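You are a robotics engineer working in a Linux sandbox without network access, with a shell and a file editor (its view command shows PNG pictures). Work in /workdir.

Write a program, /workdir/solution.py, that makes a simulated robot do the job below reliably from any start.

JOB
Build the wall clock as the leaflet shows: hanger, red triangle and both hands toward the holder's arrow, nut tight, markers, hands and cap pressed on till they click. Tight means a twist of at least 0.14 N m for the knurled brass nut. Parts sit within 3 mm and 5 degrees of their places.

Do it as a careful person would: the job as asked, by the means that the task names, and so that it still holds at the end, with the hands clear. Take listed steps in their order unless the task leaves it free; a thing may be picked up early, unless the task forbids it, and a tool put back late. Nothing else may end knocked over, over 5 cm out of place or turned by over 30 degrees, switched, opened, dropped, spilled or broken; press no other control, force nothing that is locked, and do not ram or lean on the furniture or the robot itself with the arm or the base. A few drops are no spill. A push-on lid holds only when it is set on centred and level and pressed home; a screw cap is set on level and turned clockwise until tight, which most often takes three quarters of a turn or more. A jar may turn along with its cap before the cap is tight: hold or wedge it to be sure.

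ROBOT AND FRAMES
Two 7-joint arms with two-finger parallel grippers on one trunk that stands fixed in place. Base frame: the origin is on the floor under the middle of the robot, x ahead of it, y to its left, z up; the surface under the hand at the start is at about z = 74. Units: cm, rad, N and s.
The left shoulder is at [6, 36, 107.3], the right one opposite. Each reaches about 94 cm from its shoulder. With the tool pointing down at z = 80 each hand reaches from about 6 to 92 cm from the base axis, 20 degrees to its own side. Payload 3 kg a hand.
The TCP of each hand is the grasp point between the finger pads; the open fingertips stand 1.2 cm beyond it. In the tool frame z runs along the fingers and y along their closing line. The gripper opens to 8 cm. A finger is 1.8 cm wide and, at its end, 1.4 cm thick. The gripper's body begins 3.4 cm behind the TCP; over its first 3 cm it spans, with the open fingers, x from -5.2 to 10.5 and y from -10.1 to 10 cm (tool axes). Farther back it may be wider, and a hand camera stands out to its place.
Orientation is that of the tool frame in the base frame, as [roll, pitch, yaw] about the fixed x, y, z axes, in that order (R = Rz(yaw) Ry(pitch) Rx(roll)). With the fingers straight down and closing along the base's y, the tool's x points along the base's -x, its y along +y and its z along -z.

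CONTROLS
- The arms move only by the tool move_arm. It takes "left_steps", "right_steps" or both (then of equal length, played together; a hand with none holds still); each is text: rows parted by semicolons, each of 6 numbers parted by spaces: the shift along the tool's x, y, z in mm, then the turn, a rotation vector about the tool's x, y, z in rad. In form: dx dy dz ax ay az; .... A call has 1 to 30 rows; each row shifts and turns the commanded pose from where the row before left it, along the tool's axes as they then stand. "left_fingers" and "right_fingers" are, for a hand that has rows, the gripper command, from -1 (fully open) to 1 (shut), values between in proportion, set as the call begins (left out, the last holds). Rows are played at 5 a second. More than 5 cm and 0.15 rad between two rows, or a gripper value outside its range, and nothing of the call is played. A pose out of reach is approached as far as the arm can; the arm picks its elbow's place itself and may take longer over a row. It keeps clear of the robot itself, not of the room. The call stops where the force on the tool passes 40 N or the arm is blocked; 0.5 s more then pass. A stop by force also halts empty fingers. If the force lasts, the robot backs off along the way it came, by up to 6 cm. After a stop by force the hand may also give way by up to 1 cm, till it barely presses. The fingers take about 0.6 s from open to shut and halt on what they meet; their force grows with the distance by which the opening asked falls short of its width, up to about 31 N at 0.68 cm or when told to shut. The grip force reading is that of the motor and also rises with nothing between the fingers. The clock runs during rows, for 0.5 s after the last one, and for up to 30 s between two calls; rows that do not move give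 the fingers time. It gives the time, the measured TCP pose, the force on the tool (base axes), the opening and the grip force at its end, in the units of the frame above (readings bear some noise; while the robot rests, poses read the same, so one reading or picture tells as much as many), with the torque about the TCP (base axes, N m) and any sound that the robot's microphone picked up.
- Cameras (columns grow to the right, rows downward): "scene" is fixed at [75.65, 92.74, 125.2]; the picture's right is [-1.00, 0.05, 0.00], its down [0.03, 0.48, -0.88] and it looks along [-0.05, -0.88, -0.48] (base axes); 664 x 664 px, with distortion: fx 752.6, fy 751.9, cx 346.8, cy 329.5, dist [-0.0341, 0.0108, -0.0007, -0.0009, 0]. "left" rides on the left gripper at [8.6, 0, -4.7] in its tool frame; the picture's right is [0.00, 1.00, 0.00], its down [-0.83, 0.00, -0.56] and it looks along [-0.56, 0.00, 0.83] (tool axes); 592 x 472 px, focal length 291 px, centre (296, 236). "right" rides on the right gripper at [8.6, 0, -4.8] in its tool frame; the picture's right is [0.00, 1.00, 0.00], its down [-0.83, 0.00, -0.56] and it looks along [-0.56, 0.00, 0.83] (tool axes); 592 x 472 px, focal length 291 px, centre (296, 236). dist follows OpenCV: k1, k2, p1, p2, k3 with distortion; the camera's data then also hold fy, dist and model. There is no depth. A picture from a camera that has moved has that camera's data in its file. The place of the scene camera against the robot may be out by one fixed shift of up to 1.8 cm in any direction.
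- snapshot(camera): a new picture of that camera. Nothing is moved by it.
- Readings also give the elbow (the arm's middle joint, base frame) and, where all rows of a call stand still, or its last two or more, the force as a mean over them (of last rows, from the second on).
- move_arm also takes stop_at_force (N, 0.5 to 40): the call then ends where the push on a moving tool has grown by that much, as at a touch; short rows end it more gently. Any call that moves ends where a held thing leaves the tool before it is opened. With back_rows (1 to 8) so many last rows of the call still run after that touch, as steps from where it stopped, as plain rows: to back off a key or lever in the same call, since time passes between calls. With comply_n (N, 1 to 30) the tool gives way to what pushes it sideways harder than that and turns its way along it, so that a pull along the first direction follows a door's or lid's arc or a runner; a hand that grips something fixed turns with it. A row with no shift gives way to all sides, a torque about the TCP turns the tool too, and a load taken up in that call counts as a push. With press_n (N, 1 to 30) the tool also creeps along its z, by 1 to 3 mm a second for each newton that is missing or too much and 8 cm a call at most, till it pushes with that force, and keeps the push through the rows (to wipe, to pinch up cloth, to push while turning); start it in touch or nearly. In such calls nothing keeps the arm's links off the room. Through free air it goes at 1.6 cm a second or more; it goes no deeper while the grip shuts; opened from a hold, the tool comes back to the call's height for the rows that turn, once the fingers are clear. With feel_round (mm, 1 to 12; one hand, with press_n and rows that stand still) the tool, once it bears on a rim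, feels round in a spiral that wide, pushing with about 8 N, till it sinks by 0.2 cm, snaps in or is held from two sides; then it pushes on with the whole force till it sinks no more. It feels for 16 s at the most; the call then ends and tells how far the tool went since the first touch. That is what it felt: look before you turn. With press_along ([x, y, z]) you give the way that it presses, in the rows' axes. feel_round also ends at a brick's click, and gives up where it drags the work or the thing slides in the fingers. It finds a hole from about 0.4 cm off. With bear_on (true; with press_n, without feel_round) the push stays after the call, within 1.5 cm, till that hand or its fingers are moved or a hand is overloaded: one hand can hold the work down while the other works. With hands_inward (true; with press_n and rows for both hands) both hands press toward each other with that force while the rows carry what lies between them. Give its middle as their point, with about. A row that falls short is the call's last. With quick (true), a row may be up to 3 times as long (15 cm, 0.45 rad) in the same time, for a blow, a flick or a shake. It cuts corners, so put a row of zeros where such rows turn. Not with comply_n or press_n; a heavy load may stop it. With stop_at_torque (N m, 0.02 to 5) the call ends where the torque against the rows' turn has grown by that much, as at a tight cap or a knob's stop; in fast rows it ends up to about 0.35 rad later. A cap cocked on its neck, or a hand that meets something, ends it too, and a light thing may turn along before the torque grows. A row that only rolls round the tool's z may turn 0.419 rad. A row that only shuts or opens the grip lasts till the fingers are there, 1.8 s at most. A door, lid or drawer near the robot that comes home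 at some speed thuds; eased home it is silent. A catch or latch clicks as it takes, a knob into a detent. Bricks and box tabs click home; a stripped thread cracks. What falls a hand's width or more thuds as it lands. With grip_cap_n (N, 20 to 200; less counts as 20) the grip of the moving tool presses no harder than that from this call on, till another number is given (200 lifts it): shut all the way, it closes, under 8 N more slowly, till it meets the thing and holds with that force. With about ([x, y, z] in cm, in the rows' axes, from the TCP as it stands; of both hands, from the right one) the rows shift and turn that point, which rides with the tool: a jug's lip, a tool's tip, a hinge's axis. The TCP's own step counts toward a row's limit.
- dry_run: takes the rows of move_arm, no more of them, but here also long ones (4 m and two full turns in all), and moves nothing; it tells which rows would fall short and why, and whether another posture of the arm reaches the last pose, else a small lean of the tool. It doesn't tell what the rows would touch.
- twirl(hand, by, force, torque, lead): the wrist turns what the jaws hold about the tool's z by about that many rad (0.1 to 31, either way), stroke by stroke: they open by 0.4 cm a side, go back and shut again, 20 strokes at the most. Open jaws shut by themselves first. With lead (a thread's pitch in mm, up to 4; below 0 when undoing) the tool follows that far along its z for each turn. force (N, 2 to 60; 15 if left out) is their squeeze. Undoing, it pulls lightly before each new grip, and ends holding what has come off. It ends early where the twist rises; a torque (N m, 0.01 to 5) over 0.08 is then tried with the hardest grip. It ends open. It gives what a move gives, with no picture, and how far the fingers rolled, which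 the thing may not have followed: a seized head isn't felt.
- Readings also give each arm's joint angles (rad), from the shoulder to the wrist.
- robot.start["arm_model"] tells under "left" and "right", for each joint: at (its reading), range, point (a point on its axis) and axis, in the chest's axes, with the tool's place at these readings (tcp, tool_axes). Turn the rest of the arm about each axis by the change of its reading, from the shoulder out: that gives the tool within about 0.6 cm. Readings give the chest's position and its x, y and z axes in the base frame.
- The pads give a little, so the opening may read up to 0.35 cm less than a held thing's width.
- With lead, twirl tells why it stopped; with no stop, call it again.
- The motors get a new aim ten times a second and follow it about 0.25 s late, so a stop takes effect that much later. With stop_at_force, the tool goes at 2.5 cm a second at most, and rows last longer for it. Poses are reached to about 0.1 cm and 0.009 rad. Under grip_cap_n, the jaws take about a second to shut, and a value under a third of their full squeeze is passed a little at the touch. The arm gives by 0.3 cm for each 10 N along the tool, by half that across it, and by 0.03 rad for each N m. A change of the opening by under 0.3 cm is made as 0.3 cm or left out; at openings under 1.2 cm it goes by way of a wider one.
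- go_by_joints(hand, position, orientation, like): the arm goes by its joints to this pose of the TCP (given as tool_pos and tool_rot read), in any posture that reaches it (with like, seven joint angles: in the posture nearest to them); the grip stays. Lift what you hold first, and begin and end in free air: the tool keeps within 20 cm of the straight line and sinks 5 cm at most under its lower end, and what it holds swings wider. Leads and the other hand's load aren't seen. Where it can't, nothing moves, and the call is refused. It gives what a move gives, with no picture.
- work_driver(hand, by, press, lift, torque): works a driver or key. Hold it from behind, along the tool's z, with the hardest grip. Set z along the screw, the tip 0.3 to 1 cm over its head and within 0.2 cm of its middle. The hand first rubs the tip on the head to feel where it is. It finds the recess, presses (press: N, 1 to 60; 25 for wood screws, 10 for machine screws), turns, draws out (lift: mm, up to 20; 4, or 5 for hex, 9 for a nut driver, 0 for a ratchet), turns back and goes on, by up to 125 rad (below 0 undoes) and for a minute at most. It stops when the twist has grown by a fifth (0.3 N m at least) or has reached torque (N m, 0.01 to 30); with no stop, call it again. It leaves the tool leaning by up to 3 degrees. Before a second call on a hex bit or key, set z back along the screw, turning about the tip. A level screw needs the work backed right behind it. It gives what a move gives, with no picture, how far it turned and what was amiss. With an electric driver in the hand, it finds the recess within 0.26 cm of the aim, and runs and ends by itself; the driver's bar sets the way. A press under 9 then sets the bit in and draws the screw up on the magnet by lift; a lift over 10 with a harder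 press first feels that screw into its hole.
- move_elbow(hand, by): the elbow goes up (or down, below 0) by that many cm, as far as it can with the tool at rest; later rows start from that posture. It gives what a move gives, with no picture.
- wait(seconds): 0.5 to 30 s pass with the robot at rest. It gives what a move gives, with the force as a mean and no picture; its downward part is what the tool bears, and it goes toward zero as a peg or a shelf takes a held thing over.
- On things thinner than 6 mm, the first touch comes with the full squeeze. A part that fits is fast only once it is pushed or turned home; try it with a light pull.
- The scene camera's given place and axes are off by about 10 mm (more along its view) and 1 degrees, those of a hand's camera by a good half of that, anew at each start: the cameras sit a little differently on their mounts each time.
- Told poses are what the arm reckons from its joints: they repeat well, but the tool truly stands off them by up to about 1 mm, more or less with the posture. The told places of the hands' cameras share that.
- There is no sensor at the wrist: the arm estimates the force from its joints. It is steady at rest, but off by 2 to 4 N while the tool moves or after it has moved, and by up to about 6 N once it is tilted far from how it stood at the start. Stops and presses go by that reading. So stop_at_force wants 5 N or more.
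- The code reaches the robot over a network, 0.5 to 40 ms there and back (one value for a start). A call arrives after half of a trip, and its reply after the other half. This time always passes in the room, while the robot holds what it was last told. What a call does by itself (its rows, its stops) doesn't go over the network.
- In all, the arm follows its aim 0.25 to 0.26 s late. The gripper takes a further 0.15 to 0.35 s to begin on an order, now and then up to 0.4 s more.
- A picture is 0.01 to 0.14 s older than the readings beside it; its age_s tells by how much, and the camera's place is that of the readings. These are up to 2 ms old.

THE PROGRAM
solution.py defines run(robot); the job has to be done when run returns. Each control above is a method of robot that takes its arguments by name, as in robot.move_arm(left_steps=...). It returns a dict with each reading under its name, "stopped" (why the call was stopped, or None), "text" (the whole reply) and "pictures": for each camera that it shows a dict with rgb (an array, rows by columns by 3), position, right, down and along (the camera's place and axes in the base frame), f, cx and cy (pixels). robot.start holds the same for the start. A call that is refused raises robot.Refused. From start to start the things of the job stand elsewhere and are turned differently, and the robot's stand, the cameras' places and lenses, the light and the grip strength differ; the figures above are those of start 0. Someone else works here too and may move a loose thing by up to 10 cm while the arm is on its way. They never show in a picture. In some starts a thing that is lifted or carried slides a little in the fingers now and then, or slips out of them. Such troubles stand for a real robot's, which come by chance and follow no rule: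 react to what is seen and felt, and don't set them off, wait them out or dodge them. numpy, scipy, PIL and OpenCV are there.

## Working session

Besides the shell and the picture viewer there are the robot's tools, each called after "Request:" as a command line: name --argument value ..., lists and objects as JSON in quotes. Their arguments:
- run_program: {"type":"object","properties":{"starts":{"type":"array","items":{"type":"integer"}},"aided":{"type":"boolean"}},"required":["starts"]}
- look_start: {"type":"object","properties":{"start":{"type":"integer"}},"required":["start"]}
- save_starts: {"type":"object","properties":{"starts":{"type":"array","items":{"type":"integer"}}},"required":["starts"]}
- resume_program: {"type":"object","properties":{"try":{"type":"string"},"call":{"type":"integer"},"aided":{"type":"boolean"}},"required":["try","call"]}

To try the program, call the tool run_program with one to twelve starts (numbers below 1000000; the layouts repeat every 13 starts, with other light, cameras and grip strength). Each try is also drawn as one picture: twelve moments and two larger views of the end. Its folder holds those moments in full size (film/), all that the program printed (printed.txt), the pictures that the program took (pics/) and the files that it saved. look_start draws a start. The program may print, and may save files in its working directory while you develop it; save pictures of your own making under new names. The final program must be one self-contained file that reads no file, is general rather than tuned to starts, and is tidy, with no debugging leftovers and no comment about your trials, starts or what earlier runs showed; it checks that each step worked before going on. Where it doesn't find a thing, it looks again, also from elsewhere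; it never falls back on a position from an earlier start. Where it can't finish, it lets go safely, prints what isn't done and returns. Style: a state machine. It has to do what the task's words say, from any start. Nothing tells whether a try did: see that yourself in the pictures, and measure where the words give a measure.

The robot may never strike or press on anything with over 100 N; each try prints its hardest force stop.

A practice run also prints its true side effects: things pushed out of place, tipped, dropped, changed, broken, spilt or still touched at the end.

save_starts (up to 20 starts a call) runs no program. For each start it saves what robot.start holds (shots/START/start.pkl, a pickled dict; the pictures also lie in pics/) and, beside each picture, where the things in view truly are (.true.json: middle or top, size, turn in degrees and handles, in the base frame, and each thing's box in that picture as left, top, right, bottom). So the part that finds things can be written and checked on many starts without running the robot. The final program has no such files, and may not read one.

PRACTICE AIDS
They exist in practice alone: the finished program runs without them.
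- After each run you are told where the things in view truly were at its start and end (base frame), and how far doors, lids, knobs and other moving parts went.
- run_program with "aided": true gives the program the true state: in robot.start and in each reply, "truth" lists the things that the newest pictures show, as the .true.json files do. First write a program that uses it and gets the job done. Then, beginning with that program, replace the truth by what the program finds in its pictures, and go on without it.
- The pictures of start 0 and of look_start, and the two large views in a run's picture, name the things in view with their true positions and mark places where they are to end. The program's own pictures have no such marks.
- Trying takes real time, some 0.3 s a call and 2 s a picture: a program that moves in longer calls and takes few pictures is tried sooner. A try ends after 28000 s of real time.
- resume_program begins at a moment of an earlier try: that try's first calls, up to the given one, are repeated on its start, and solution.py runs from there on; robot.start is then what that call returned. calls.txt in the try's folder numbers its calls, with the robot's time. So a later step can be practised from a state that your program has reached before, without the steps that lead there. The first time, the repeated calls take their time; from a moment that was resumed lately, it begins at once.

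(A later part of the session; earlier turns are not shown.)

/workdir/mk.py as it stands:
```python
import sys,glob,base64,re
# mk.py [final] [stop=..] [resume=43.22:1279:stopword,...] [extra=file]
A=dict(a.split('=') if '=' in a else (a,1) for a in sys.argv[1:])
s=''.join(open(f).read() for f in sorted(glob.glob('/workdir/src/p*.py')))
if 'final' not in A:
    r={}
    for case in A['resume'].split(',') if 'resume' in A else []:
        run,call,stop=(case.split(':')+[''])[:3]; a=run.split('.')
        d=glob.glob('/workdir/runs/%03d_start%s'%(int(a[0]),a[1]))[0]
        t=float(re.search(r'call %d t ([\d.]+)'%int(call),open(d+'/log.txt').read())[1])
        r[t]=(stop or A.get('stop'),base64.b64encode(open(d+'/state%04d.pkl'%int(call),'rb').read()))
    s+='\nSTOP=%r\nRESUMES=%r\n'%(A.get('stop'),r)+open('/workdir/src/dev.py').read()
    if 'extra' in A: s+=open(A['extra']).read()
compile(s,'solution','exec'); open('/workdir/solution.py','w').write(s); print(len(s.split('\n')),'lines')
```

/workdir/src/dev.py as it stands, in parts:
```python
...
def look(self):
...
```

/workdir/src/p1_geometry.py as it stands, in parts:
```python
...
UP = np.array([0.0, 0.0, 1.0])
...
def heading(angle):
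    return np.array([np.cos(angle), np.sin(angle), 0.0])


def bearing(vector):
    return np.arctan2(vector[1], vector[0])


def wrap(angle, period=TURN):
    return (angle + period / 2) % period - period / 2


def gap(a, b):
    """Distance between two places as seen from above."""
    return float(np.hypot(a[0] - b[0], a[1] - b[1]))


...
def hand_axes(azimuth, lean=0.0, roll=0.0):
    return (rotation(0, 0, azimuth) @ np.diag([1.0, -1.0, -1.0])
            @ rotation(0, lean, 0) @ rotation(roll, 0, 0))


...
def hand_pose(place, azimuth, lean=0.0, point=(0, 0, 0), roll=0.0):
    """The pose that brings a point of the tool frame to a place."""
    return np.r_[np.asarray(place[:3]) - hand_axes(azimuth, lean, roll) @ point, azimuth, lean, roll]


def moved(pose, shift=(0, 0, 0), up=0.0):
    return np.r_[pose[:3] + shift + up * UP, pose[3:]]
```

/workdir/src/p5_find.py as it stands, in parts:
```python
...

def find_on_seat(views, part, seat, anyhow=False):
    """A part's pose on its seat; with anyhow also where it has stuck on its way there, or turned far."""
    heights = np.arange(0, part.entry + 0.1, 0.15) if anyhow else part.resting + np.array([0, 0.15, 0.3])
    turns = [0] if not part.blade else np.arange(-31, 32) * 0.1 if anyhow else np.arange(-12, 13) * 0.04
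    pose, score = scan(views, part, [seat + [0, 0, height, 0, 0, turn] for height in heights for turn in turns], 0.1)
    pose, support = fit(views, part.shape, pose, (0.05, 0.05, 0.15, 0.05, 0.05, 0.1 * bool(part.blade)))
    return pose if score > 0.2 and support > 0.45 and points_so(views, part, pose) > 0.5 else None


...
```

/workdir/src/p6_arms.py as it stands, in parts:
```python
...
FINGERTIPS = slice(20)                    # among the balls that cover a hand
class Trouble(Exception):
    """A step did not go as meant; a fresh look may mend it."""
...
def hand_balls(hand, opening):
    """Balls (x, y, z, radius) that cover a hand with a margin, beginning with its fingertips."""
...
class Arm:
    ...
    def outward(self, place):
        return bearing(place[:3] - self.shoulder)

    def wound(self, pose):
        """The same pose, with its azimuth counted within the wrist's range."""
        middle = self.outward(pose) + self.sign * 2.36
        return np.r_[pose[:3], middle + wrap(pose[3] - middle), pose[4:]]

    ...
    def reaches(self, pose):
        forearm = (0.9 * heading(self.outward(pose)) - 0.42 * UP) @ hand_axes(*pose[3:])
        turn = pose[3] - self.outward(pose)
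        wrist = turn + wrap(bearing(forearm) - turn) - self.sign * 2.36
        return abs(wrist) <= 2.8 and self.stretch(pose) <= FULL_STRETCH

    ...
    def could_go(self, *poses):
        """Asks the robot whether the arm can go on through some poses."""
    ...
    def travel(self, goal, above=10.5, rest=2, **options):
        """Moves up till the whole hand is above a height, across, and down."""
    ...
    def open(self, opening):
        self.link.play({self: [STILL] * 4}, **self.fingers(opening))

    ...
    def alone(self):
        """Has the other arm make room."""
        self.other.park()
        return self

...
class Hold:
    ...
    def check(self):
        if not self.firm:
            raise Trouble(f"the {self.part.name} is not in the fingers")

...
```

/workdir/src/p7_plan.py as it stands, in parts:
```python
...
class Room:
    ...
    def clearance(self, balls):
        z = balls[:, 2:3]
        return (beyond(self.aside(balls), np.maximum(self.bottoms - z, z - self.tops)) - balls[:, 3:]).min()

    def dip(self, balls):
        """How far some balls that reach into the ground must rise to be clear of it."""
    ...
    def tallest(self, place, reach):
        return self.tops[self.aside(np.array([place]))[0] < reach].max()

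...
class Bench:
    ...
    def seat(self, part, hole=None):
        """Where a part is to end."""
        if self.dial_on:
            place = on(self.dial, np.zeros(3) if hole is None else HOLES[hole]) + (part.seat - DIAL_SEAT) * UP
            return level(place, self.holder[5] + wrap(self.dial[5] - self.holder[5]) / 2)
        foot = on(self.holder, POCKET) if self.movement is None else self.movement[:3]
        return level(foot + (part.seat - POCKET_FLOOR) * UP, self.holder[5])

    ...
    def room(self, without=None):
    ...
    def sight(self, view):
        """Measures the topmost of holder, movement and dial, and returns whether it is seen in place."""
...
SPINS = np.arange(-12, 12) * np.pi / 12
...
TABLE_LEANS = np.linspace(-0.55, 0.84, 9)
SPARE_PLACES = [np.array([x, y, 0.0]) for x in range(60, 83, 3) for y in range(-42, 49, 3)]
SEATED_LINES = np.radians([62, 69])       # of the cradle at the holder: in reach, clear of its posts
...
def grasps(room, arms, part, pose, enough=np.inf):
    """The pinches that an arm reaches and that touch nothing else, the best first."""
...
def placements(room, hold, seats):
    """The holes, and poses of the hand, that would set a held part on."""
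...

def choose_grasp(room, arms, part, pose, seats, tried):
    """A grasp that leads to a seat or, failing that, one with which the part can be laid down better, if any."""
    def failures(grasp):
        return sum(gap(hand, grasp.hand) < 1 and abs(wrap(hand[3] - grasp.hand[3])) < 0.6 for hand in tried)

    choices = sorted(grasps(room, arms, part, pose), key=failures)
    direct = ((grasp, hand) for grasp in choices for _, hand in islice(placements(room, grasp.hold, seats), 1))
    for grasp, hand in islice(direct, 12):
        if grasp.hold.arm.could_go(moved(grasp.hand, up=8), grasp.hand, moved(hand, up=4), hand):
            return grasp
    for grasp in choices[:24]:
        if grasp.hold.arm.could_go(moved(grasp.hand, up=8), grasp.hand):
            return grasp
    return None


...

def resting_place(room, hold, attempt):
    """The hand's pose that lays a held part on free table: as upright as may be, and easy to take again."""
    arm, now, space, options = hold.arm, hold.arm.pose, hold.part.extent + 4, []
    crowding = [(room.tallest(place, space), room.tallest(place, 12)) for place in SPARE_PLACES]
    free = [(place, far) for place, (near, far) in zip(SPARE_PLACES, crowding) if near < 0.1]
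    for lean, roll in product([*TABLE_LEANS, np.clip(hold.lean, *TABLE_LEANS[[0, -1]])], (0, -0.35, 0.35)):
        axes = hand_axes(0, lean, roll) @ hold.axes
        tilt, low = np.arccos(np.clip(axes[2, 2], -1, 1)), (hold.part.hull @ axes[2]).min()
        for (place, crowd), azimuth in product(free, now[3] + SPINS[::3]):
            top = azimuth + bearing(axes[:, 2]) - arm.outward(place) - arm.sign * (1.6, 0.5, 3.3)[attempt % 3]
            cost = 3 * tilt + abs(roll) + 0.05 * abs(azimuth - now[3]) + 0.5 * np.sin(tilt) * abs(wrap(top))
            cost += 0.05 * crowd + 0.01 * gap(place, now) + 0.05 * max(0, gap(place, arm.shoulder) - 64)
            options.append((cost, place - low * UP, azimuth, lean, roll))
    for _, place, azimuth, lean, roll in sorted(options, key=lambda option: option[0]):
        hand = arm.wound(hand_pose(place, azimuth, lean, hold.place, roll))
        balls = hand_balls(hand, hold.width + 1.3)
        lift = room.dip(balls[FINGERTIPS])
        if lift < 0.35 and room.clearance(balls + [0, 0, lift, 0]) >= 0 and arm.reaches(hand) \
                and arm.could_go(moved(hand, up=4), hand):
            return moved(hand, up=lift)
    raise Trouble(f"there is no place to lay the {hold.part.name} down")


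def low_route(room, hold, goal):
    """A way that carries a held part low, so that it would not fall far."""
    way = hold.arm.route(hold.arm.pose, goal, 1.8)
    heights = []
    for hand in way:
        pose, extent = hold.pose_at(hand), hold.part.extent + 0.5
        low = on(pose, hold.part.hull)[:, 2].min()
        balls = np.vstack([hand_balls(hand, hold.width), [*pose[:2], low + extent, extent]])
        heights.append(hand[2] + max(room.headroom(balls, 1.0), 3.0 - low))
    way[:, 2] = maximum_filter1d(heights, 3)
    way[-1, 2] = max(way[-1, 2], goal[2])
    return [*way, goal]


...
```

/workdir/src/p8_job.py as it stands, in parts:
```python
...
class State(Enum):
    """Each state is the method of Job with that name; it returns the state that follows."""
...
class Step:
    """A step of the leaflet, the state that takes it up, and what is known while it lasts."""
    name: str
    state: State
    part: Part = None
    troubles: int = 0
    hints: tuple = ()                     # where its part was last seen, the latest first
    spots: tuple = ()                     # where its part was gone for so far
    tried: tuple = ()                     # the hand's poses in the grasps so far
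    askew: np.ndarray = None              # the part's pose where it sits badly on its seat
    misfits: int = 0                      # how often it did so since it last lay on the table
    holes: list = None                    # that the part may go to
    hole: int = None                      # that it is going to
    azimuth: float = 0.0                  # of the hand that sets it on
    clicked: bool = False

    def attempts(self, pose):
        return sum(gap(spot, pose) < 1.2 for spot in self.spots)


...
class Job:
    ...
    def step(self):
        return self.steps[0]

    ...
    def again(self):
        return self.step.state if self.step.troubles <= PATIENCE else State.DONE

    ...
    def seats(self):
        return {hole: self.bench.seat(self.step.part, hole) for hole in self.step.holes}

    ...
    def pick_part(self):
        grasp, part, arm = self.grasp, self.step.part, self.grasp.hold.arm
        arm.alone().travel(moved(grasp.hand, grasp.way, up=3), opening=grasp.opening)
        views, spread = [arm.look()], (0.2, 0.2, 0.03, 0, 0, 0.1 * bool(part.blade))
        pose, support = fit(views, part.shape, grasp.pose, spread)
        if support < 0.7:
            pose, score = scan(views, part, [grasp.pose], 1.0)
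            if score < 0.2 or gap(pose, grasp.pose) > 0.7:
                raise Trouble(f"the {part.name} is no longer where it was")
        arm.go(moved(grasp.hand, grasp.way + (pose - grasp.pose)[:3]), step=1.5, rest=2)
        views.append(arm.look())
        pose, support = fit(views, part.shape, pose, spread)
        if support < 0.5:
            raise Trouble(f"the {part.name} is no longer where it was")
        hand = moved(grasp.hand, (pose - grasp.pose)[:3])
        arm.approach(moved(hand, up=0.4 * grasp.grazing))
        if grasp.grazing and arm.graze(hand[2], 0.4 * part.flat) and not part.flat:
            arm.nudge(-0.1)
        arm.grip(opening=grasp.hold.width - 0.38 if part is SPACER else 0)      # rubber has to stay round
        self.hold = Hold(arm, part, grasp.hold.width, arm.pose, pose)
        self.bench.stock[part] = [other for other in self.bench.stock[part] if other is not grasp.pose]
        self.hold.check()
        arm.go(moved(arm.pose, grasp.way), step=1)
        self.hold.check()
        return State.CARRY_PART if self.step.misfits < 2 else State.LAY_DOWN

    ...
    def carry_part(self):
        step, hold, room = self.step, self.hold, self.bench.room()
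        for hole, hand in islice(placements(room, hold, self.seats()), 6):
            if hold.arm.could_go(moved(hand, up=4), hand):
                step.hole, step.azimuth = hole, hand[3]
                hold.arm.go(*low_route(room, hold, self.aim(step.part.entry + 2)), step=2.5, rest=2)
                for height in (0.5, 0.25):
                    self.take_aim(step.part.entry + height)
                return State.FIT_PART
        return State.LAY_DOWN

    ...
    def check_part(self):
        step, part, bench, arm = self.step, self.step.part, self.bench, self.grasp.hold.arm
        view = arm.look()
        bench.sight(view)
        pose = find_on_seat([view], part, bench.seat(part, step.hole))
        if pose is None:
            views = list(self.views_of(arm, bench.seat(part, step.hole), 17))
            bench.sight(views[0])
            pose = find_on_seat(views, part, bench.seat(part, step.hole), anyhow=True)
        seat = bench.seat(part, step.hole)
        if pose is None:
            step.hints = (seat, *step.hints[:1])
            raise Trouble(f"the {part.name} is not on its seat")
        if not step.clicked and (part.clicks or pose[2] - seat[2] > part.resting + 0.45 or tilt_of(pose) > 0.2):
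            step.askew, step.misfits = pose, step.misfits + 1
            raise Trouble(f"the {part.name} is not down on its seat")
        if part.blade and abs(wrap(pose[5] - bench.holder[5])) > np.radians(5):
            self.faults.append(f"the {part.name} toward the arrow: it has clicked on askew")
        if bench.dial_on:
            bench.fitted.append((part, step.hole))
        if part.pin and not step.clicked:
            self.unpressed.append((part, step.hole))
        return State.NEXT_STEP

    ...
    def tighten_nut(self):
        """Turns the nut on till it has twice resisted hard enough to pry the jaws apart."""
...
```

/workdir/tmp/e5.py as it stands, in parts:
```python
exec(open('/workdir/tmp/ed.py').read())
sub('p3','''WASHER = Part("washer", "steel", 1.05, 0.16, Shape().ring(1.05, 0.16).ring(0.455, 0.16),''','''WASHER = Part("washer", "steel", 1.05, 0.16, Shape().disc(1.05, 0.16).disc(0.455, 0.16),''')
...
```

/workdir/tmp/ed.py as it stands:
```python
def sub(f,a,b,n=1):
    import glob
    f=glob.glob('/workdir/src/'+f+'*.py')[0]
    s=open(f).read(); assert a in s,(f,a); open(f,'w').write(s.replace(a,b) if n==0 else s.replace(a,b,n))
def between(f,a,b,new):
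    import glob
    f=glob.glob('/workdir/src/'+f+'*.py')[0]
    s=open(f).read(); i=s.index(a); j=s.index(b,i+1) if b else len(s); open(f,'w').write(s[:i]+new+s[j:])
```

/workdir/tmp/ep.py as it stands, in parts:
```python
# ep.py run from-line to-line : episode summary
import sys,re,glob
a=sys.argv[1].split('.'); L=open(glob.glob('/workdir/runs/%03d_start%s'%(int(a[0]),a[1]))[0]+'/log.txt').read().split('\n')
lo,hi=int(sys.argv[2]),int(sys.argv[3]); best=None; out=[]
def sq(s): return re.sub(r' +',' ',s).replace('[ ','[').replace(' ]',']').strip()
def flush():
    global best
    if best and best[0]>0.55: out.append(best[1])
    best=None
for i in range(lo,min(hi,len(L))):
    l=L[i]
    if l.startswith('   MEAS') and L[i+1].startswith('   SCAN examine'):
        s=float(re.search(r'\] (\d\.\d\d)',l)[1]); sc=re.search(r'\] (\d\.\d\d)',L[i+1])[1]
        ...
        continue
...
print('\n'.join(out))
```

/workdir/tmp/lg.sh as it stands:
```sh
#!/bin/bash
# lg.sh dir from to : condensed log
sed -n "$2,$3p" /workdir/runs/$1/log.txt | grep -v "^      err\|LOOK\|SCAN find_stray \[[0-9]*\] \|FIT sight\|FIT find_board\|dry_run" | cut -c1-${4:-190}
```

```bash
cd /workdir && cat > tmp/e.py <<'E'
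exec(open('tmp/ed.py').read())
between('p7','def resting_place','def low_route','''def resting_place(room, hold, attempt):
    """The hand's pose that lays a held part on free table: as upright as it will stay, and easy to take again."""
    arm, part, now, options = hold.arm, hold.part, hold.arm.pose, []
    steady = part.rests[1] if part.pin else 0.0           # set on its pin, a marker would topple and roll
    crowding = [(room.tallest(place, part.extent + 4), room.tallest(place, 12)) for place in SPARE_PLACES]
    free = [(place, far) for place, (near, far) in zip(SPARE_PLACES, crowding) if near < 0.1]
    leans = [*TABLE_LEANS, *np.clip([hold.lean - steady, hold.lean + steady], *TABLE_LEANS[[0, -1]])]
    for lean, roll in product(leans, (0, -0.35, 0.35)):
        axes = hand_axes(0, lean, roll) @ hold.axes
        tilt, low = np.arccos(np.clip(axes[2, 2], -1, 1)), (part.hull @ axes[2]).min()
        for (place, crowd), azimuth in product(free, now[3] + SPINS[::3]):
            top = azimuth + bearing(axes[:, 2])
            astray = abs(wrap(top - arm.outward(place) - arm.sign * (1.6, 0.5, 3.3)[attempt % 3]))
            cost = 3 * abs(tilt - steady) + abs(roll) + 0.05 * abs(azimuth - now[3]) + 0.5 * np.sin(tilt) * astray
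            cost += 0.05 * crowd + 0.01 * gap(place, now) + 0.05 * max(0, gap(place, arm.shoulder) - 64)
            options.append((cost, place - low * UP, azimuth, lean, roll, top if tilt > 0.6 else None))
    for _, place, azimuth, lean, roll, top in sorted(options, key=lambda option: option[0]):
        if top is not None and room.tallest(place + 8 * heading(top), 6) > 0.1:      # the next grasp's camera goes there
            continue
        hand = arm.wound(hand_pose(place, azimuth, lean, hold.place, roll))
        balls = hand_balls(hand, hold.width + 1.3)
        lift = room.dip(balls[FINGERTIPS])
        if lift < 0.35 and room.clearance(balls + [0, 0, lift, 0]) >= 0 and arm.reaches(hand) \\
                and arm.could_go(moved(hand, up=4), hand):
            return moved(hand, up=lift)
    raise Trouble(f"there is no place to lay the {part.name} down")


''')
sub('p7','for x in range(60, 83, 3)','for x in range(63, 85, 3)')
sub('p5','def find_on_seat(views, part, seat, anyhow=False):','def find_on_seat(views, part, seat, least=0.45, anyhow=False):')
sub('p5','support > 0.45 and points_so','support > least and points_so')
sub('p8','''        view = arm.look()
        bench.sight(view)
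        pose = find_on_seat([view], part, bench.seat(part, step.hole))''','''        view, least = arm.look(), 0.55 if part.pin else 0.45      # a printed ring looks much like a marker
        bench.sight(view)
        pose = find_on_seat([view], part, bench.seat(part, step.hole), least)''')
sub('p8','bench.seat(part, step.hole), anyhow=True)','bench.seat(part, step.hole), least, anyhow=True)')
sub('p8','''        self.hold.check()
        return State.CARRY_PART if self.step.misfits < 2 else State.LAY_DOWN''','''        self.hold.check()
        step.spots = tuple(spot for spot in step.spots if gap(spot, pose) > 1.2)
        return State.CARRY_PART if step.misfits < 2 else State.LAY_DOWN''')
sub('p8','''        grasp, part, arm = self.grasp, self.step.part, self.grasp.hold.arm
        arm.alone().travel(moved(grasp.hand''','''        step, part, grasp, arm = self.step, self.step.part, self.grasp, self.grasp.hold.arm
        arm.alone().travel(moved(grasp.hand''')
sub('p8',"# where its part was gone for so far","# where its part was gone for in vain")
E
python tmp/e.py; python tmp/ep.py 57.33 860 1400 | cut -c1-150 | head -70
```

```text
  GRASP left [70.61 -4.15 3.1 -48.12 20.05 -0.] lean after 0.35 w 1.9 3.2 [0. 0. 2.]
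863 STATE pick_part gold marker call 506
  FIT pick_part [128] [70.65 -4.18 1.45 0. 0. 266.88] 0.82 T marker [70.7, -4.2, 75.6] -93.0 0
  FIT pick_part [128, 129] [70.65 -4.2 1.44 0. 0. 266.88] 0.85 T marker [70.7, -4.2, 75.6] -93.0 0
  PRINT INJECT gold marker 9 14 [77.32 8.21 6.17 -0. -0.13 -72.13]
  PRINT gold marker: injected drop
881 STATE find_part gold marker call 516
  MOVED large gold marker [77.3, 8.3, 79.2] -72.0 0
  GRASP right [76.94 8.07 5.88 -148.16 -50.53 2.65] lean after 2.31 w 1.9 3.2 [0. 0. 2.]
  MEAS [132, 133] [77.29 8.27 5.84 0.51 176.63 0.] 0.82 T marker [77.3, 8.3, 79.2] -72.0 0 sc 0.60
907 STATE pick_part gold marker call 529
  FIT pick_part [134] [77.26 8.31 5.84 0.51 176.63 0.] 0.59 T marker [77.3, 8.3, 79.2] -72.0 0
  FIT pick_part [134, 135] [77.18 8.25 5.91 0.51 176.63 0.] 0.49 T marker [77.3, 8.3, 79.2] -72.0 0
  PRINT gold marker: the gold marker is no longer where it was
918 STATE find_part gold marker call 534
  GRASP right [77.22 7.88 5.97 -101.04 -48.43 5.01] lean after 2.31 w 1.9 3.2 [0. 0. 2.]
  MEAS [138, 139] [77.32 8.27 5.84 -0.7 176.56 0.] 0.82 T marker [77.3, 8.3, 79.2] -72.0 0 sc 0.60
942 STATE pick_part gold marker call 546
  FIT pick_part [140] [77.23 8.2 5.84 -0.7 176.56 0.] 0.49 T marker [77.3, 8.3, 79.2] -72.0 0
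  FIT pick_part [140, 141] [77.24 8.15 5.84 -0.7 176.56 0.] 0.50 T marker [77.3, 8.3, 79.2] -72.0 0
957 STATE lay_down gold marker call 554
965 STATE find_part gold marker call 560
  MOVED large gold marker [65.1, -38.5, 75.0] -103.0 90
  GRASP right [65.95 -38.62 1.46 -15. -29.84 0.] lean after 1.05 w 1.9 3.2 [0. 0. 2.]
  MEAS [143, 144] [65.02 -38.37 0.93 23.29 86.93 -15.] 0.73 T marker [65.1, -38.5, 75.0] -103.0 90 sc 0.49
985 STATE pick_part gold marker call 569
  FIT pick_part [145] [65.04 -38.4 0.97 23.29 86.93 -15.] 0.83 T marker [65.1, -38.5, 75.0] -103.0 90
  FIT pick_part [145, 146] [65.07 -38.41 0.98 23.29 86.93 -15.] 0.86 T marker [65.1, -38.5, 75.0] -103.0 90
  PRINT gold marker: the right arm fell short
  PRINT gold marker: the right arm fell short
  PRINT gold marker: the right arm fell short
1023 STATE lay_down gold marker call 593
1032 STATE find_part gold marker call 600
  GRASP right [66.04 -39.95 1.66 -90. -21.2 0.] lean after 0.35 w 1.9 3.2 [0. 0. 2.]
  MEAS [149, 150] [66.04 -39.3 0.7 41.25 -0. -90.] 0.82 T marker [66.1, -39.4, 74.8] 100.0 41 sc 0.62
1054 STATE pick_part gold marker call 610
  FIT pick_part [151] [66.05 -39.27 0.64 41.25 -0. -90.] 0.91 T marker [66.1, -39.4, 74.8] 100.0 41
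  FIT pick_part [151, 152] [66.06 -39.32 0.69 41.25 -0. -90.] 0.91 T marker [66.1, -39.4, 74.8] 100.0 41
  MOVED large gold marker [65.0, 15.3, 81.4] -131.0 0
  MOVED large gold marker [65.2, 15.4, 79.8] -131.0 0
1081 STATE fit_part gold marker call 624
  MOVED large gold marker [65.2, 15.4, 78.6] -131.0 0
1092 STATE find_part gold marker call 628
  GRASP left [65.84 -8.13 3.09 -33.18 20.05 -0.] lean after 0.35 w 1.9 3.2 [0. 0. 2.]
1096 STATE pick_part gold marker call 630
  FIT pick_part [156] [66.04 -8.17 1.44 0. 0. 266.82] 0.84 T marker [66.0, -8.2, 75.6] -93.0 0
  FIT pick_part [156, 157] [66.03 -8.17 1.44 0. 0. 266.82] 0.86 T marker [66.0, -8.2, 75.6] -93.0 0
  MOVED large gold marker [80.8, 14.6, 81.4] -76.0 0
  MOVED large gold marker [80.8, 14.6, 79.7] -78.0 0
1122 STATE fit_part gold marker call 643
  MOVED large gold marker [80.7, 14.5, 78.6] -78.0 0
1133 STATE find_part gold marker call 647
  GRASP left [70.38 -8.37 3.09 -33.18 20.05 -0.] lean after 0.35 w 1.9 3.2 [0. 0. 2.]
1136 STATE pick_part gold marker call 648
  FIT pick_part [161] [70.42 -8.43 1.44 0. 0. 266.82] 0.86 T marker [70.4, -8.4, 75.6] -93.0 0
  FIT pick_part [161, 162] [70.42 -8.43 1.44 0. 0. 266.82] 0.87 T marker [70.4, -8.4, 75.6] -93.0 0
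  #657 l 25 [71.36 2.53 8.06] F [1.4 -2.1 -3.3] tz 0.08 op 0.0 30.2 STOP stopped in row 9 (left hand): the held thing left the tool; the commanded pos
  PRINT gold marker: the left arm was stopped: stopped in row 9 (left hand): the held thing left the tool; the commanded pose is now the measured one
1153 STATE find_part gold marker call 658
  MOVED large gold marker [70.7, 0.7, 74.8] -86.0 41
  GRASP left [70.13 0.52 1.66 189.97 -21.05 -3.53] lean after 0.35 w 1.9 2.5 [0. 0. 2.]
  MEAS [165, 166] [70.76 0.71 0.66 10.68 -39.85 -165.] 0.84 T marker [70.7, 0.7, 74.8] -86.0 41 sc 0.52
1178 STATE pick_part gold marker call 670
  FIT pick_part [167] [70.72 0.73 0.62 10.68 -39.85 -165.] 0.86 T marker [70.7, 0.7, 74.8] -86.0 41
  FIT pick_part [167, 168] [70.71 0.72 0.64 10.68 -39.85 -165.] 0.84 T marker [70.7, 0.7, 74.8] -86.0 41
  PRINT gold marker: the left arm was stopped: stopped in row 5 (left hand): the force on the tool changed by as much as was asked; the commanded pose
1190 STATE find_part gold marker call 676
  GRASP left [69.99 0.56 1.88 -10.04 31.72 11.57] lean after -0.14 w 1.9 2.5 [0. 0. 2.]
  MEAS [171, 172] [70.75 0.67 0.64 5.38 -40.9 -172.5] 0.88 T marker [70.7, 0.7, 74.8] -86.0 41 sc 0.51
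1215 STATE pick_part gold marker call 689
```

```bash
cd /workdir && tmp/lg.sh 057_start33 998 1024 260 | grep -v "err\|SCAN"; tmp/lg.sh 057_start33 1178 1190 200;  python tmp/ep.py 57.33 1215 3300 | cut -c1-150 | grep -A3 -B6 PRINT | grep -v "FIT pick" | head -120
```

```text
STATE carry_part gold marker call 577 t 1093.8
   #579 r 30 [64.78 11.41  7.21] F [-0.6  1.1 -0.5] tz -0.29 op 1.77 44.6
   #580 r 5 [64.74 13.28  7.31] F [ 0.8  1.2 -0.1] tz -0.4 op 1.77 43.9 Q [ 0.7  1.  -0.   1.7  0.  -0.6 -3.1] SHORT right hand out of reach, approached as far as the arm can: row 2 (row 2: joint 6 at its end (1 is at the shoul
PRINT gold marker: the right arm fell short
STATE recover gold marker call 580 t 1101.4
   #581 r 3 [64.79 13.36  8.76] F [ 0.2  1.3 -1.7] tz -0.4 op 1.77 44.3
STATE carry_part gold marker call 581 t 1102.5
   #582 r 8 [64.95 13.28 18.97] F [ 0.7  2.2 -1.4] tz -0.53 op 1.77 44.2
   #583 go_by_joints (None, 'right', array([ 0.8,  0.8, -0.1,  1.8, -0.1, -0.5, -3. ]))
   #586 r 15 [64.68 15.14 11.33] F [ 0.9  1.3 -0.9] tz -0.37 op 1.77 44.0 Q [ 0.7  1.  -0.   1.7 -0.  -0.6 -3.1] SHORT right hand out of reach, approached as far as the arm can: row 4 (row 4: joint 6 at its end (1 is at the shoul
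PRINT gold marker: the right arm fell short
STATE recover gold marker call 586 t 1107.0
   #587 r 3 [64.68 15.11 12.85] F [ 0.8  1.7 -1.4] tz -0.41 op 1.77 44.1
STATE carry_part gold marker call 587 t 1108.2
   #588 r 6 [64.68 15.13 18.93] F [ 0.   1.3 -1.5] tz -0.28 op 1.77 44.1
   #589 go_by_joints (None, 'right', array([ 0.8,  0.8, -0.1,  1.8, -0.1, -0.5, -3. ]))
   #592 r 15 [64.67 15.13 11.38] F [-0.1  0.8 -1.1] tz -0.25 op 1.77 44.1 Q [ 0.7  1.  -0.   1.7  0.  -0.6 -3.1] SHORT right hand out of reach, approached as far as the arm can: row 4 (row 4: joint 6 at its end (1 is at the shoul
PRINT gold marker: the right arm fell short
STATE recover gold marker call 592 t 1112.2
   #593 r 3 [64.68 15.09 12.88] F [ 0.7  1.5 -1.6] tz -0.4 op 1.77 44.2
STATE lay_down gold marker call 593 t 1113.4
   #594 r 6 [64.7  15.12 18.92] F [ 0.5  0.5 -2.3] tz -0.44 op 1.77 44.1
STATE pick_part gold marker call 670 t 1250.5
   #671 l 30 [70.17  0.54  6.7 ] F [-0.5 -2.9 -0.7] tz 0.08 op 2.55 0.0 left=0.38
   FIT pick_part [167] [  70.72    0.73    0.62   10.68  -39.85 -165.  ] d [-0.05  0.03 -0.    0.    0.    0.  ] 0.86 T marker [70.7, 0.7, 74.8] -86.0 41
   #673 l 5 [69.95  0.56  3.69] F [ 0.3 -1.8  0.6] tz 0.28 op 2.55 0.1
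   FIT pick_part [167, 168] [  70.71    0.72    0.64   10.68  -39.85 -165.  ] d [-0.   -0.01  0.02  0.    0.    0.  ] 0.84 T marker [70.7, 0.7, 74.8] -86.0 41
   #675 l 7 [70.08  0.45  2.94] F [-0.6 -0.7 -2.5] tz 0.15 op 2.55 0.1 stop_at_force=12 STOP stopped in row 5 (left hand): the force on the tool changed by as much as was asked; the commanded pose now
PRINT gold marker: the left arm was stopped: stopped in row 5 (left hand): the force on the tool changed by as much as was asked; the commanded pose now lies on the row's line, as far along as the too
STATE recover gold marker call 675 t 1262.7
   #676 l 7 [68.85  0.11 10.19] F [-0.6 -2.3 -2. ] tz 0.01 op 2.55 0.1
STATE find_part gold marker call 676 t 1264.6
  MOVED large gold marker [73.4, 22.8, 78.6] -92.0 0
1294 STATE find_part white marker call 741
  GRASP left [65.85 -12.4 3.09 -33.34 20.05 -0.] lean after 0.35 w 1.3 2.6 [0. 0. 2.]
1297 STATE pick_part white marker call 742
  PRINT INJECT white marker 3 21 [67.35 -9.09 3.8 -0.06 -0.1 -91.39]
  PRINT white marker: injected drop
1315 STATE find_part white marker call 752
  MOVED small white marker [67.3, -9.2, 76.3] -91.0 0
  GRASP right [67.02 -9.4 3. -134.97 -39.67 0.05] lean after 2.45 w 1.3 2.6 [0. 0. 2.]
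  MEAS [183, 184] [67.27 -9.15 2.88 -0. 179.94 0.] 0.92 T marker [67.3, -9.2, 76.3] -91.0 0 sc 0.66
1339 STATE pick_part white marker call 763
  PRINT white marker: the white marker is no longer where it was
1347 STATE find_part white marker call 766
  GRASP right [67.52 -9.38 3.07 -44.51 -38.93 0.88] lean after 2.45 w 1.3 2.6 [0. 0. 2.]
  MEAS [188, 189] [67.28 -9.14 2.95 0.21 179.03 0.] 0.92 T marker [67.3, -9.2, 76.3] -91.0 0 sc 0.67
1369 STATE pick_part white marker call 776
  PRINT white marker: the white marker is no longer where it was
1377 STATE find_part white marker call 779
  MEAS [193, 194] [67.26 -9.17 2.92 -0. 179.94 0.] 0.92 T marker [67.3, -9.2, 76.3] -91.0 0 sc 0.67
  MEAS [196, 197] [67.27 -9.17 2.95 -0.09 178.67 0.] 0.91 T marker [67.3, -9.2, 76.3] -91.0 0 sc 0.66
  GRASP right [66.91 -9.17 3.04 -180. -39.68 -0.] lean after 2.45 w 1.3 2.6 [0. 0. 2.]
  MEAS [199, 200] [67.29 -9.16 2.21 0. 0. 0.] 0.91 T marker [67.3, -9.2, 76.3] -91.0 0 sc 0.57
1427 STATE pick_part white marker call 801
  PRINT white marker: the white marker is no longer where it was
1435 STATE find_part white marker call 804
  MEAS [204, 205] [67.26 -9.15 2.93 0.12 179.59 0.] 0.92 T marker [67.3, -9.2, 76.3] -91.0 0 sc 0.65
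  MEAS [207, 208] [67.29 -9.16 2.93 0.04 178.98 0.] 0.93 T marker [67.3, -9.2, 76.3] -91.0 0 sc 0.66
  MEAS [210, 211] [67.28 -9.14 2.2 0. 0. 0.] 0.90 T marker [67.3, -9.2, 76.3] -91.0 0 sc 0.59
1484 STATE drag_part white marker call 826
  PRINT white marker: the white marker can't be reached
1488 STATE find_part white marker call 827
  MEAS [214, 215] [67.29 -9.15 2.95 0.01 178.91 0.] 0.89 T marker [67.3, -9.2, 76.3] -91.0 0 sc 0.68
  MEAS [217, 218] [67.28 -9.17 2.19 0. 0. 0.] 0.92 T marker [67.3, -9.2, 76.3] -91.0 0 sc 0.58
  GRASP right [67.57 -9.15 3.12 -0. -30.51 0.] lean after 2.59 w 1.3 2.6 [0. 0. 2.]
  MEAS [220, 221] [67.3 -9.17 2.21 0. 0. 0.] 0.91 T marker [67.3, -9.2, 76.3] -91.0 0 sc 0.58
1538 STATE pick_part white marker call 849
  PRINT white marker: the white marker is no longer where it was
1546 STATE find_part white marker call 852
  MEAS [225, 226] [67.28 -9.17 2.95 -0.33 178.93 0.] 0.89 T marker [67.3, -9.2, 76.3] -91.0 0 sc 0.67
  MEAS [228, 229] [67.26 -9.16 2.13 0. 0. 0.] 0.93 T marker [67.3, -9.2, 76.3] -91.0 0 sc 0.58
  MEAS [231, 232] [67.27 -9.16 2.93 0.17 179.18 0.] 0.88 T marker [67.3, -9.2, 76.3] -91.0 0 sc 0.67
  MEAS [234, 235] [67.27 -9.16 2.16 0. 0. 0.] 0.91 T marker [67.3, -9.2, 76.3] -91.0 0 sc 0.58
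  MEAS [243, 244] [67.27 -9.16 2.19 0. 0. 0.] 0.93 T marker [67.3, -9.2, 76.3] -91.0 0 sc 0.60
  GRASP right [67.48 -8.96 3.12 44.65 -30.85 -0.88] lean after 2.59 w 1.3 2.6 [0. 0. 2.]
1689 STATE pick_part white marker call 951
  PRINT white marker: the white marker is no longer where it was
1697 STATE find_part white marker call 954
  MEAS [271, 272] [67.26 -9.15 2.89 -0. 179.94 0.] 0.92 T marker [67.3, -9.2, 76.3] -91.0 0 sc 0.64
  MEAS [274, 275] [67.31 -9.17 2.21 0. 0. 0.] 0.92 T marker [67.3, -9.2, 76.3] -91.0 0 sc 0.61
  MEAS [277, 278] [67.28 -9.15 2.91 -0. 179.94 0.] 0.92 T marker [67.3, -9.2, 76.3] -91.0 0 sc 0.68
  MEAS [280, 281] [67.28 -9.17 2.98 0.3 178.59 0.] 0.92 T marker [67.3, -9.2, 76.3] -91.0 0 sc 0.65
  MEAS [293, 294] [67.26 -9.16 2.87 -0. 179.94 0.] 0.90 T marker [67.3, -9.2, 76.3] -91.0 0 sc 0.64
  GRASP right [67.01 -8.9 3.01 -225.03 -39.67 -0.05] lean after 2.45 w 1.3 2.6 [0. 0. 2.]
1853 STATE pick_part white marker call 1066
  PRINT white marker: the white marker is no longer where it was
1862 STATE find_part white marker call 1070
  MEAS [323, 324] [67.29 -9.14 2.91 -0. 179.94 0.] 0.92 T marker [67.3, -9.2, 76.3] -91.0 0 sc 0.66
  MEAS [326, 327] [67.28 -9.17 2.96 0.18 179.18 0.] 0.91 T marker [67.3, -9.2, 76.3] -91.0 0 sc 0.66
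  MEAS [329, 330] [67.29 -9.15 2.96 -0.09 178.9 0.] 0.92 T marker [67.3, -9.2, 76.3] -91.0 0 sc 0.68
  MEAS [332, 333] [67.25 -9.15 2.94 -139.01 -113.38 127.5] 0.91 T marker [67.3, -9.2, 76.3] -91.0 0 sc 0.64
  MEAS [345, 346] [67.27 -9.17 2.96 -139.33 -113.16 127.5] 0.89 T marker [67.3, -9.2, 76.3] -91.0 0 sc 0.66
2012 STATE drag_part white marker call 1177
  PRINT white marker: the white marker can't be reached
2015 STATE find_part white marker call 1177
  MEAS [372, 373] [67.28 -9.14 2.92 -0. 179.94 0.] 0.92 T marker [67.3, -9.2, 76.3] -91.0 0 sc 0.68
  MEAS [375, 376] [67.28 -9.17 2.21 0. 0. 0.] 0.91 T marker [67.3, -9.2, 76.3] -91.0 0 sc 0.59
--
  MOVED small white marker [68.8, 8.4, 78.6] 27.0 0
2238 STATE find_part white marker call 1316
  GRASP left [70.21 -12.65 3.1 -33.38 20.05 -0.] lean after 0.35 w 1.3 2.6 [0. 0. 2.]
2244 STATE pick_part white marker call 1320
  PRINT INJECT white marker 6 21 [72.77 -4.52 3.81 -0.29 -0.17 -88.23]
  PRINT white marker: injected drop
2262 STATE find_part white marker call 1330
  MOVED small white marker [74.2, -4.7, 74.7] -91.0 90
  GRASP right [74.76 -4.68 1.3 -0. -5.78 -0.] lean after 1.47 w 1.3 2.6 [0. 0. 2.]
--
  MOVED small white marker [66.1, 11.3, 78.6] -43.0 0
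2367 STATE find_part white marker call 1382
  GRASP left [65.57 -16.58 3.1 -48.37 20.05 -0.] lean after 0.35 w 1.3 2.6 [0. 0. 2.]
2373 STATE pick_part white marker call 1386
  PRINT INJECT white marker 18 24 [76.64 10.63 6.11 -0.12 -0.01 -66.14]
  PRINT white marker: injected drop
2391 STATE find_part white marker call 1396
  MOVED small white marker [76.6, 10.6, 79.2] -66.0 0
  GRASP right [76.58 10.2 5.9 -89.74 -51.66 0.36] lean after 2.24 w 1.3 2.6 [0. 0. 2.]
  MEAS [445, 446] [76.58 10.63 5.86 0.08 179.77 0.] 0.89 T marker [76.6, 10.6, 79.2] -66.0 0 sc 0.66
2417 STATE pick_part white marker call 1409
  PRINT white marker: the white marker is no longer where it was
2425 STATE find_part white marker call 1412
  GRASP right [76.29 10.32 5.87 -134.42 -48.12 0.71] lean after 2.31 w 1.3 2.6 [0. 0. 2.]
  MEAS [450, 451] [76.58 10.61 5.81 106.07 -142.81 -142.5] 0.89 T marker [76.6, 10.6, 79.2] -66.0 0 sc 0.66
2449 STATE pick_part white marker call 1424
  PRINT white marker: the white marker is no longer where it was
2457 STATE find_part white marker call 1427
  MEAS [455, 456] [76.59 10.62 5.08 0. 0. 0.] 0.90 T marker [76.6, 10.6, 79.2] -66.0 0 sc 0.54
  MEAS [462, 463] [76.59 10.62 5.86 0.08 179.72 0.] 0.90 T marker [76.6, 10.6, 79.2] -66.0 0 sc 0.70
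--
2810 STATE fit_part white marker call 1608
2891 STATE find_part hour hand call 1673
  GRASP right [79.6 -5.11 2.35 -41.38 20.05 -0.] lean after 0.35 w 1.4 2.7 [0. 0. 2.]
2895 STATE pick_part hour hand call 1675
  PRINT INJECT hour hand 11 15 [74.4 10.27 8.59 -0.27 0.07 -20.29]
  PRINT hour hand: injected drop
2913 STATE find_part hour hand call 1685
  GRASP right [74.52 10.42 5.92 -6.34 20.05 -0.] lean after 0.35 w 1.4 2.7 [0. 0. 2.]
  MEAS [516, 517] [74.52 10.42 4.33 0. 0. -21.34] 0.95 sc 0.80
--
2969 STATE fit_part hour hand call 1710
3013 STATE find_part minute hand call 1729
  GRASP right [80.26 -16.08 2.34 -41.37 20.05 -0.] lean after 0.35 w 1.4 2.7 [0. 0. 2.]
3016 STATE pick_part minute hand call 1730
  PRINT INJECT minute hand 20 21 [72.96 14.94 9.7 -0.28 0.13 -0.79]
  PRINT minute hand: injected drop
  PRINT minute hand: the minute hand is not down on its seat
3042 STATE find_part minute hand call 1741
  GRASP right [73.17 15.01 8.22 29.45 16.48 2.4] lean after 0.35 w 1.4 2.7 [0. 0. 2.]
3045 STATE pick_part minute hand call 1742
--
3073 STATE fit_part minute hand call 1755
```

```bash
cd /workdir && grep -n "#578\|#584\|#585" runs/057_start33/log.txt | cut -c1-250; grep -n "STATE find_part.*call 6[0-9][0-9] " runs/057_start36/log.txt; python mk.py "resume=57.33:752:check_part,57.34:654:check_part,57.36:633:check_part"
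```

```text
999:   #578 dry_run every row is in reach
1008:   #584 dry_run right hand would fall short: row 1, 2 (row 1: joint 6 at its end (1 is at the shoulder); short by 1.6 cm and 0.0 rad; another posture of the arm reaches the last pose)
1009:   #585 dry_run every row is in reach
1045:STATE find_part white marker call 605 t 1068.6
1072:STATE find_part white marker call 617 t 1088.0
1100:STATE find_part white marker call 633 t 1122.7
1136:STATE find_part white marker call 651 t 1168.6
1168:STATE find_part white marker call 666 t 1208.7
2418 lines
```

Request:
resume_program --try "057_start33" --call 752 --aided true

```text
start 33: the program ran to its end; ended at 1444 s after 29 calls; force stops 0; side effects: none; picture: runs/058_start33/film.png
truly, at the start (base frame, cm): clock movement middle [85.5, 40.0, 77.4], turned -2.0 degrees; red rubber spacer middle [85.2, -5.8, 75.8], turned -86.0 degrees; blue resin dial middle [68.3, 45.7, 80.5], turned -63.0 degrees; steel washer middle [85.5, -11.8, 75.7], turned -86.0 degrees; knurled brass nut middle [85.9, -17.8, 75.2], turned -86.0 degrees; large gold marker middle [66.3, -3.9, 75.6], turned -93.0 degrees; large gold marker middle [66.0, -8.1, 75.6], turned -93.0 degrees; large gold marker middle [70.7, -4.2, 75.6], turned -93.0 degrees; large gold marker middle [70.4, -8.4, 75.6], turned -93.0 degrees; small white marker middle [65.8, -12.3, 75.6], turned -93.0 degrees; small white marker middle [65.6, -16.5, 75.6], turned -93.0 degrees; small white marker middle [65.3, -20.7, 75.6], turned -93.0 degrees; small white marker middle [65.1, -24.9, 75.6], turned -93.0 degrees; small white marker middle [70.2, -12.6, 75.6], turned -93.0 degrees; small white marker middle [70.0, -16.7, 75.6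], turned -93.0 degrees; small white marker middle [69.7, -20.9, 75.6], turned -93.0 degrees
truly, at the end (base frame, cm): clock movement middle [74.2, 15.0, 78.3], turned -91.0 degrees; blue resin dial middle [72.9, 15.0, 77.8], turned -93.0 degrees; steel washer middle [72.9, 15.0, 78.4], turned -126.0 degrees; knurled brass nut middle [73.0, 15.0, 78.9], turned -152.0 degrees; large gold marker middle [72.6, 7.2, 78.5], turned -139.0 degrees; large gold marker middle [80.7, 14.6, 78.5], turned -78.0 degrees; large gold marker middle [65.1, 15.3, 78.5], turned -131.0 degrees; large gold marker middle [73.3, 22.7, 78.5], turned -91.0 degrees; small white marker middle [76.5, 8.0, 78.6], turned -89.0 degrees; small white marker middle [65.6, -16.6, 75.6], turned -93.0 degrees; small white marker middle [65.4, -20.8, 75.6], turned -93.0 degrees; small white marker middle [65.1, -25.0, 75.6], turned -93.0 degrees; small white marker middle [70.2, -12.7, 75.6], turned -93.0 degrees; small white marker middle [70.0, -16.9, 75.6], turned -93.0 degrees; small white marker middle [69.7, -21.1, 75.6], turned -93.0 degrees; small white marker middle [69.5, -25.2, 75.6], turned -93.0 degrees
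not done: white marker, white marker, white marker, white marker, white marker, white marker, white marker, white marker, pressing the white markers,
```

Request:
resume_program --try "057_start34" --call 654 --aided true

```text
start 34: the program ran to its end; ended at 1236 s after 30 calls; force stops 0; side effects: none; picture: runs/059_start34/film.png
truly, at the start (base frame, cm): clock movement middle [86.3, 35.2, 77.4], turned -55.0 degrees; red rubber spacer middle [84.1, -6.6, 75.8], turned -93.0 degrees; blue resin dial middle [66.0, 41.6, 80.5], turned -99.0 degrees; steel washer middle [83.8, -12.6, 75.7], turned -93.0 degrees; knurled brass nut middle [83.5, -18.6, 75.2], turned -93.0 degrees; large gold marker middle [59.5, -5.1, 75.6], turned -74.0 degrees; large gold marker middle [60.7, -9.1, 75.6], turned -74.0 degrees; large gold marker middle [63.8, -3.9, 75.6], turned -74.0 degrees; large gold marker middle [64.9, -7.9, 75.6], turned -74.0 degrees; small white marker middle [61.9, -13.2, 75.6], turned -74.0 degrees; small white marker middle [63.1, -17.2, 75.6], turned -74.0 degrees; small white marker middle [64.3, -21.2, 75.6], turned -74.0 degrees; small white marker middle [65.5, -25.3, 75.6], turned -74.0 degrees; small white marker middle [66.1, -11.9, 75.6], turned -74.0 degrees; small white marker middle [67.3, -16.0, 75.6], turned -74.0 degrees; small white marker middle [68.5, -20.0, 75.6], turned -74.0 degrees
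truly, at the end (base frame, cm): clock movement middle [74.2, 15.0, 78.3], turned -91.0 degrees; blue resin dial middle [73.1, 15.0, 77.8], turned -93.0 degrees; steel washer middle [73.1, 15.0, 78.4], turned -123.0 degrees; knurled brass nut middle [73.0, 15.0, 78.9], turned -33.0 degrees; large gold marker middle [72.7, 7.2, 78.5], turned -61.0 degrees; large gold marker middle [80.9, 14.6, 78.5], turned -45.0 degrees; large gold marker middle [65.3, 15.4, 78.5], turned -59.0 degrees; large gold marker middle [73.5, 22.8, 78.5], turned -40.0 degrees; small white marker middle [79.1, 18.9, 78.9], turned -108.0 degrees; small white marker middle [63.1, -17.2, 75.6], turned -74.0 degrees; small white marker middle [64.3, -21.2, 75.6], turned -74.0 degrees; small white marker middle [65.5, -25.3, 75.6], turned -74.0 degrees; small white marker middle [77.3, 21.5, 78.6], turned -41.0 degrees; small white marker middle [67.3, -16.0, 75.6], turned -74.0 degrees; small white marker middle [68.5, -20.0, 75.6], turned -74.0 degrees; small white marker middle [69.7, -24.0, 75.6], turned -74.0 degrees
not done: white marker, white marker, white marker, white marker, white marker, white marker, white marker, pressing the white markers, hour hand, min
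```

Request:
resume_program --try "057_start36" --call 633 --aided true

```text
start 36: the program ran to its end; ended at 1190 s after 31 calls; force stops 0; side effects: none; picture: runs/060_start36/film.png
truly, at the start (base frame, cm): clock movement middle [85.4, 35.6, 77.4], turned -4.0 degrees; red rubber spacer middle [74.9, -11.1, 75.8], turned -91.0 degrees; blue resin dial middle [66.5, 47.3, 80.5], turned -125.0 degrees; steel washer middle [74.8, -17.1, 75.7], turned -91.0 degrees; knurled brass nut middle [74.7, -23.1, 75.2], turned -91.0 degrees; large gold marker middle [58.0, -2.8, 75.6], turned -89.0 degrees; large gold marker middle [58.1, -7.0, 75.6], turned -89.0 degrees; large gold marker middle [62.4, -2.7, 75.6], turned -89.0 degrees; large gold marker middle [62.5, -6.9, 75.6], turned -89.0 degrees; small white marker middle [58.1, -11.2, 75.6], turned -89.0 degrees; small white marker middle [58.1, -15.4, 75.6], turned -89.0 degrees; small white marker middle [58.2, -19.6, 75.6], turned -89.0 degrees; small white marker middle [58.2, -23.8, 75.6], turned -89.0 degrees; small white marker middle [62.5, -11.1, 75.6], turned -89.0 degrees; small white marker middle [62.5, -15.3, 75.6], turned -89.0 degrees; small white marker middle [62.6, -19.5, 75.6], turned -89.0 degrees
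truly, at the end (base frame, cm): clock movement middle [74.2, 14.9, 78.3], turned -91.0 degrees; blue resin dial middle [73.0, 15.0, 77.8], turned -92.0 degrees; knurled brass nut middle [73.0, 15.0, 78.9], turned -164.0 degrees; large gold marker middle [80.8, 14.7, 78.5], turned -63.0 degrees; large gold marker middle [72.7, 7.2, 78.5], turned -87.0 degrees; large gold marker middle [73.3, 22.8, 78.5], turned -57.0 degrees; large gold marker middle [65.2, 15.3, 78.5], turned -79.0 degrees; small white marker middle [79.9, 18.6, 78.6], turned -62.0 degrees; small white marker middle [58.1, -15.4, 75.6], turned -89.0 degrees; small white marker middle [58.2, -19.6, 75.6], turned -89.0 degrees; small white marker middle [58.2, -23.8, 75.6], turned -89.0 degrees; small white marker middle [76.6, 8.1, 78.6], turned -79.0 degrees; small white marker middle [62.5, -15.3, 75.6], turned -89.0 degrees; small white marker middle [62.6, -19.5, 75.6], turned -89.0 degrees; small white marker middle [62.6, -23.7, 75.6], turned -89.0 degrees; short hour hand middle [69.4, -11.9, 75.2], turned 179.0 degrees
not done: white marker, white marker, white marker, white marker, white marker, white marker, white marker, pressing the white markers, hour hand, min
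```

```bash
cd /workdir && cat > tmp/e.py <<'E'
exec(open('tmp/ed.py').read())
sub('p7','''def choose_grasp(room, arms, part, pose, seats, tried):
    """A grasp that leads to a seat or, failing that, one with which the part can be laid down better, if any."""
    def failures(grasp):
        return sum(gap(hand, grasp.hand) < 1 and abs(wrap(hand[3] - grasp.hand[3])) < 0.6 for hand in tried)

    choices = sorted(grasps(room, arms, part, pose), key=failures)
''','''def repeats(hand, tried):
    """How often a pose of the hand was tried before."""
    return sum(gap(hand, other) < 1 and abs(wrap(hand[3] - other[3])) < 0.6 for other in tried)


def choose_grasp(room, arms, part, pose, seats, tried):
    """A grasp that leads to a seat or, failing that, one with which the part can be laid down better, if any."""
    choices = sorted(grasps(room, arms, part, pose), key=lambda grasp: repeats(grasp.hand, tried))
''')
sub('p8','''        for hole, hand in islice(placements(room, hold, self.seats()), 6):
            if hold.arm.could_go(moved(hand, up=4), hand):
                step.hole, step.azimuth = hole, hand[3]
''','''        ways = sorted(islice(placements(room, hold, self.seats()), 24), key=lambda way: repeats(way[1], step.tried))
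        for hole, hand in ways[:6]:
            if hold.arm.could_go(moved(hand, up=4), hand):
                step.hole, step.azimuth, step.tried = hole, hand[3], (*step.tried, hand)
''')
sub('p8',"# the hand's poses in the grasps so far","# the hand's poses so far, in grasping and in setting on")
E
python tmp/e.py; grep -n "STATE tighten_nut" runs/057_start33/log.txt
cat > tmp/nut.py <<'E'
def HOOK(job, name):
    if name == 'tighten_nut' and not getattr(job, 'faked', 0):
        job.faked = 1
        job.bench.holder[5] += 0.08
        try: return job.tighten_nut()
        finally:
            job.bench.holder[5] -= 0.08
E
```

```text
646:STATE tighten_nut tightening the nut call 359 t 692.5
```

```bash
cd /workdir && python mk.py "resume=57.33:359:gold" extra=tmp/nut.py
```

```text
2428 lines
```

Request:
resume_program --try "057_start33" --call 359 --aided true

```text
start 33: the program ran to its end; ended at 866 s after 125 calls; force stops 0; side effects: none; picture: runs/061_start33/film.png
truly, at the start (base frame, cm): clock movement middle [85.5, 40.0, 77.4], turned -2.0 degrees; red rubber spacer middle [85.2, -5.8, 75.8], turned -86.0 degrees; blue resin dial middle [68.3, 45.7, 80.5], turned -63.0 degrees; steel washer middle [85.5, -11.8, 75.7], turned -86.0 degrees; knurled brass nut middle [85.9, -17.8, 75.2], turned -86.0 degrees; large gold marker middle [66.3, -3.9, 75.6], turned -93.0 degrees; large gold marker middle [66.0, -8.1, 75.6], turned -93.0 degrees; large gold marker middle [70.7, -4.2, 75.6], turned -93.0 degrees; large gold marker middle [70.4, -8.4, 75.6], turned -93.0 degrees; small white marker middle [65.8, -12.3, 75.6], turned -93.0 degrees; small white marker middle [65.6, -16.5, 75.6], turned -93.0 degrees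; small white marker middle [65.3, -20.7, 75.6], turned -93.0 degrees; small white marker middle [65.1, -24.9, 75.6], turned -93.0 degrees; small white marker middle [70.2, -12.6, 75.6], turned -93.0 degrees; small white marker middle [70.0, -16.7, 75.6], turned -93.0 degrees; small white marker middle [69.7, -20.9, 75.6], turned -93.0 degrees
truly, at the end (base frame, cm): clock movement middle [74.2, 15.0, 78.3], turned -92.0 degrees; blue resin dial middle [72.9, 15.0, 77.8], turned -92.0 degrees; steel washer middle [72.9, 15.0, 78.4], turned -125.0 degrees; knurled brass nut middle [73.0, 15.0, 78.9], turned -155.0 degrees; large gold marker middle [66.3, -3.9, 75.6], turned -93.0 degrees; large gold marker middle [66.0, -8.1, 75.6], turned -93.0 degrees; large gold marker middle [70.7, -4.2, 75.6], turned -93.0 degrees; large gold marker middle [70.4, -8.4, 75.6], turned -93.0 degrees; small white marker middle [65.8, -12.3, 75.6], turned -93.0 degrees; small white marker middle [65.6, -16.5, 75.6], turned -93.0 degrees; small white marker middle [65.3, -20.7, 75.6], turned -93.0 degrees; small white marker middle [65.1, -24.9, 75.6], turned -93.0 degrees; small white marker middle [70.2, -12.6, 75.6], turned -93.0 degrees; small white marker middle [70.0, -16.7, 75.6], turned -93.0 degrees; small white marker middle [69.7, -20.9, 75.6], turned -93.0 degrees; small white marker middle [69.5, -25.1, 75.6], turned -93.0 degrees
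aligning the dial: it has turned along with the nut
not done: gold marker, gold marker, gold marker, gold marker, pressing the gold markers, white marker, white marker, white marker, white marker, white
```

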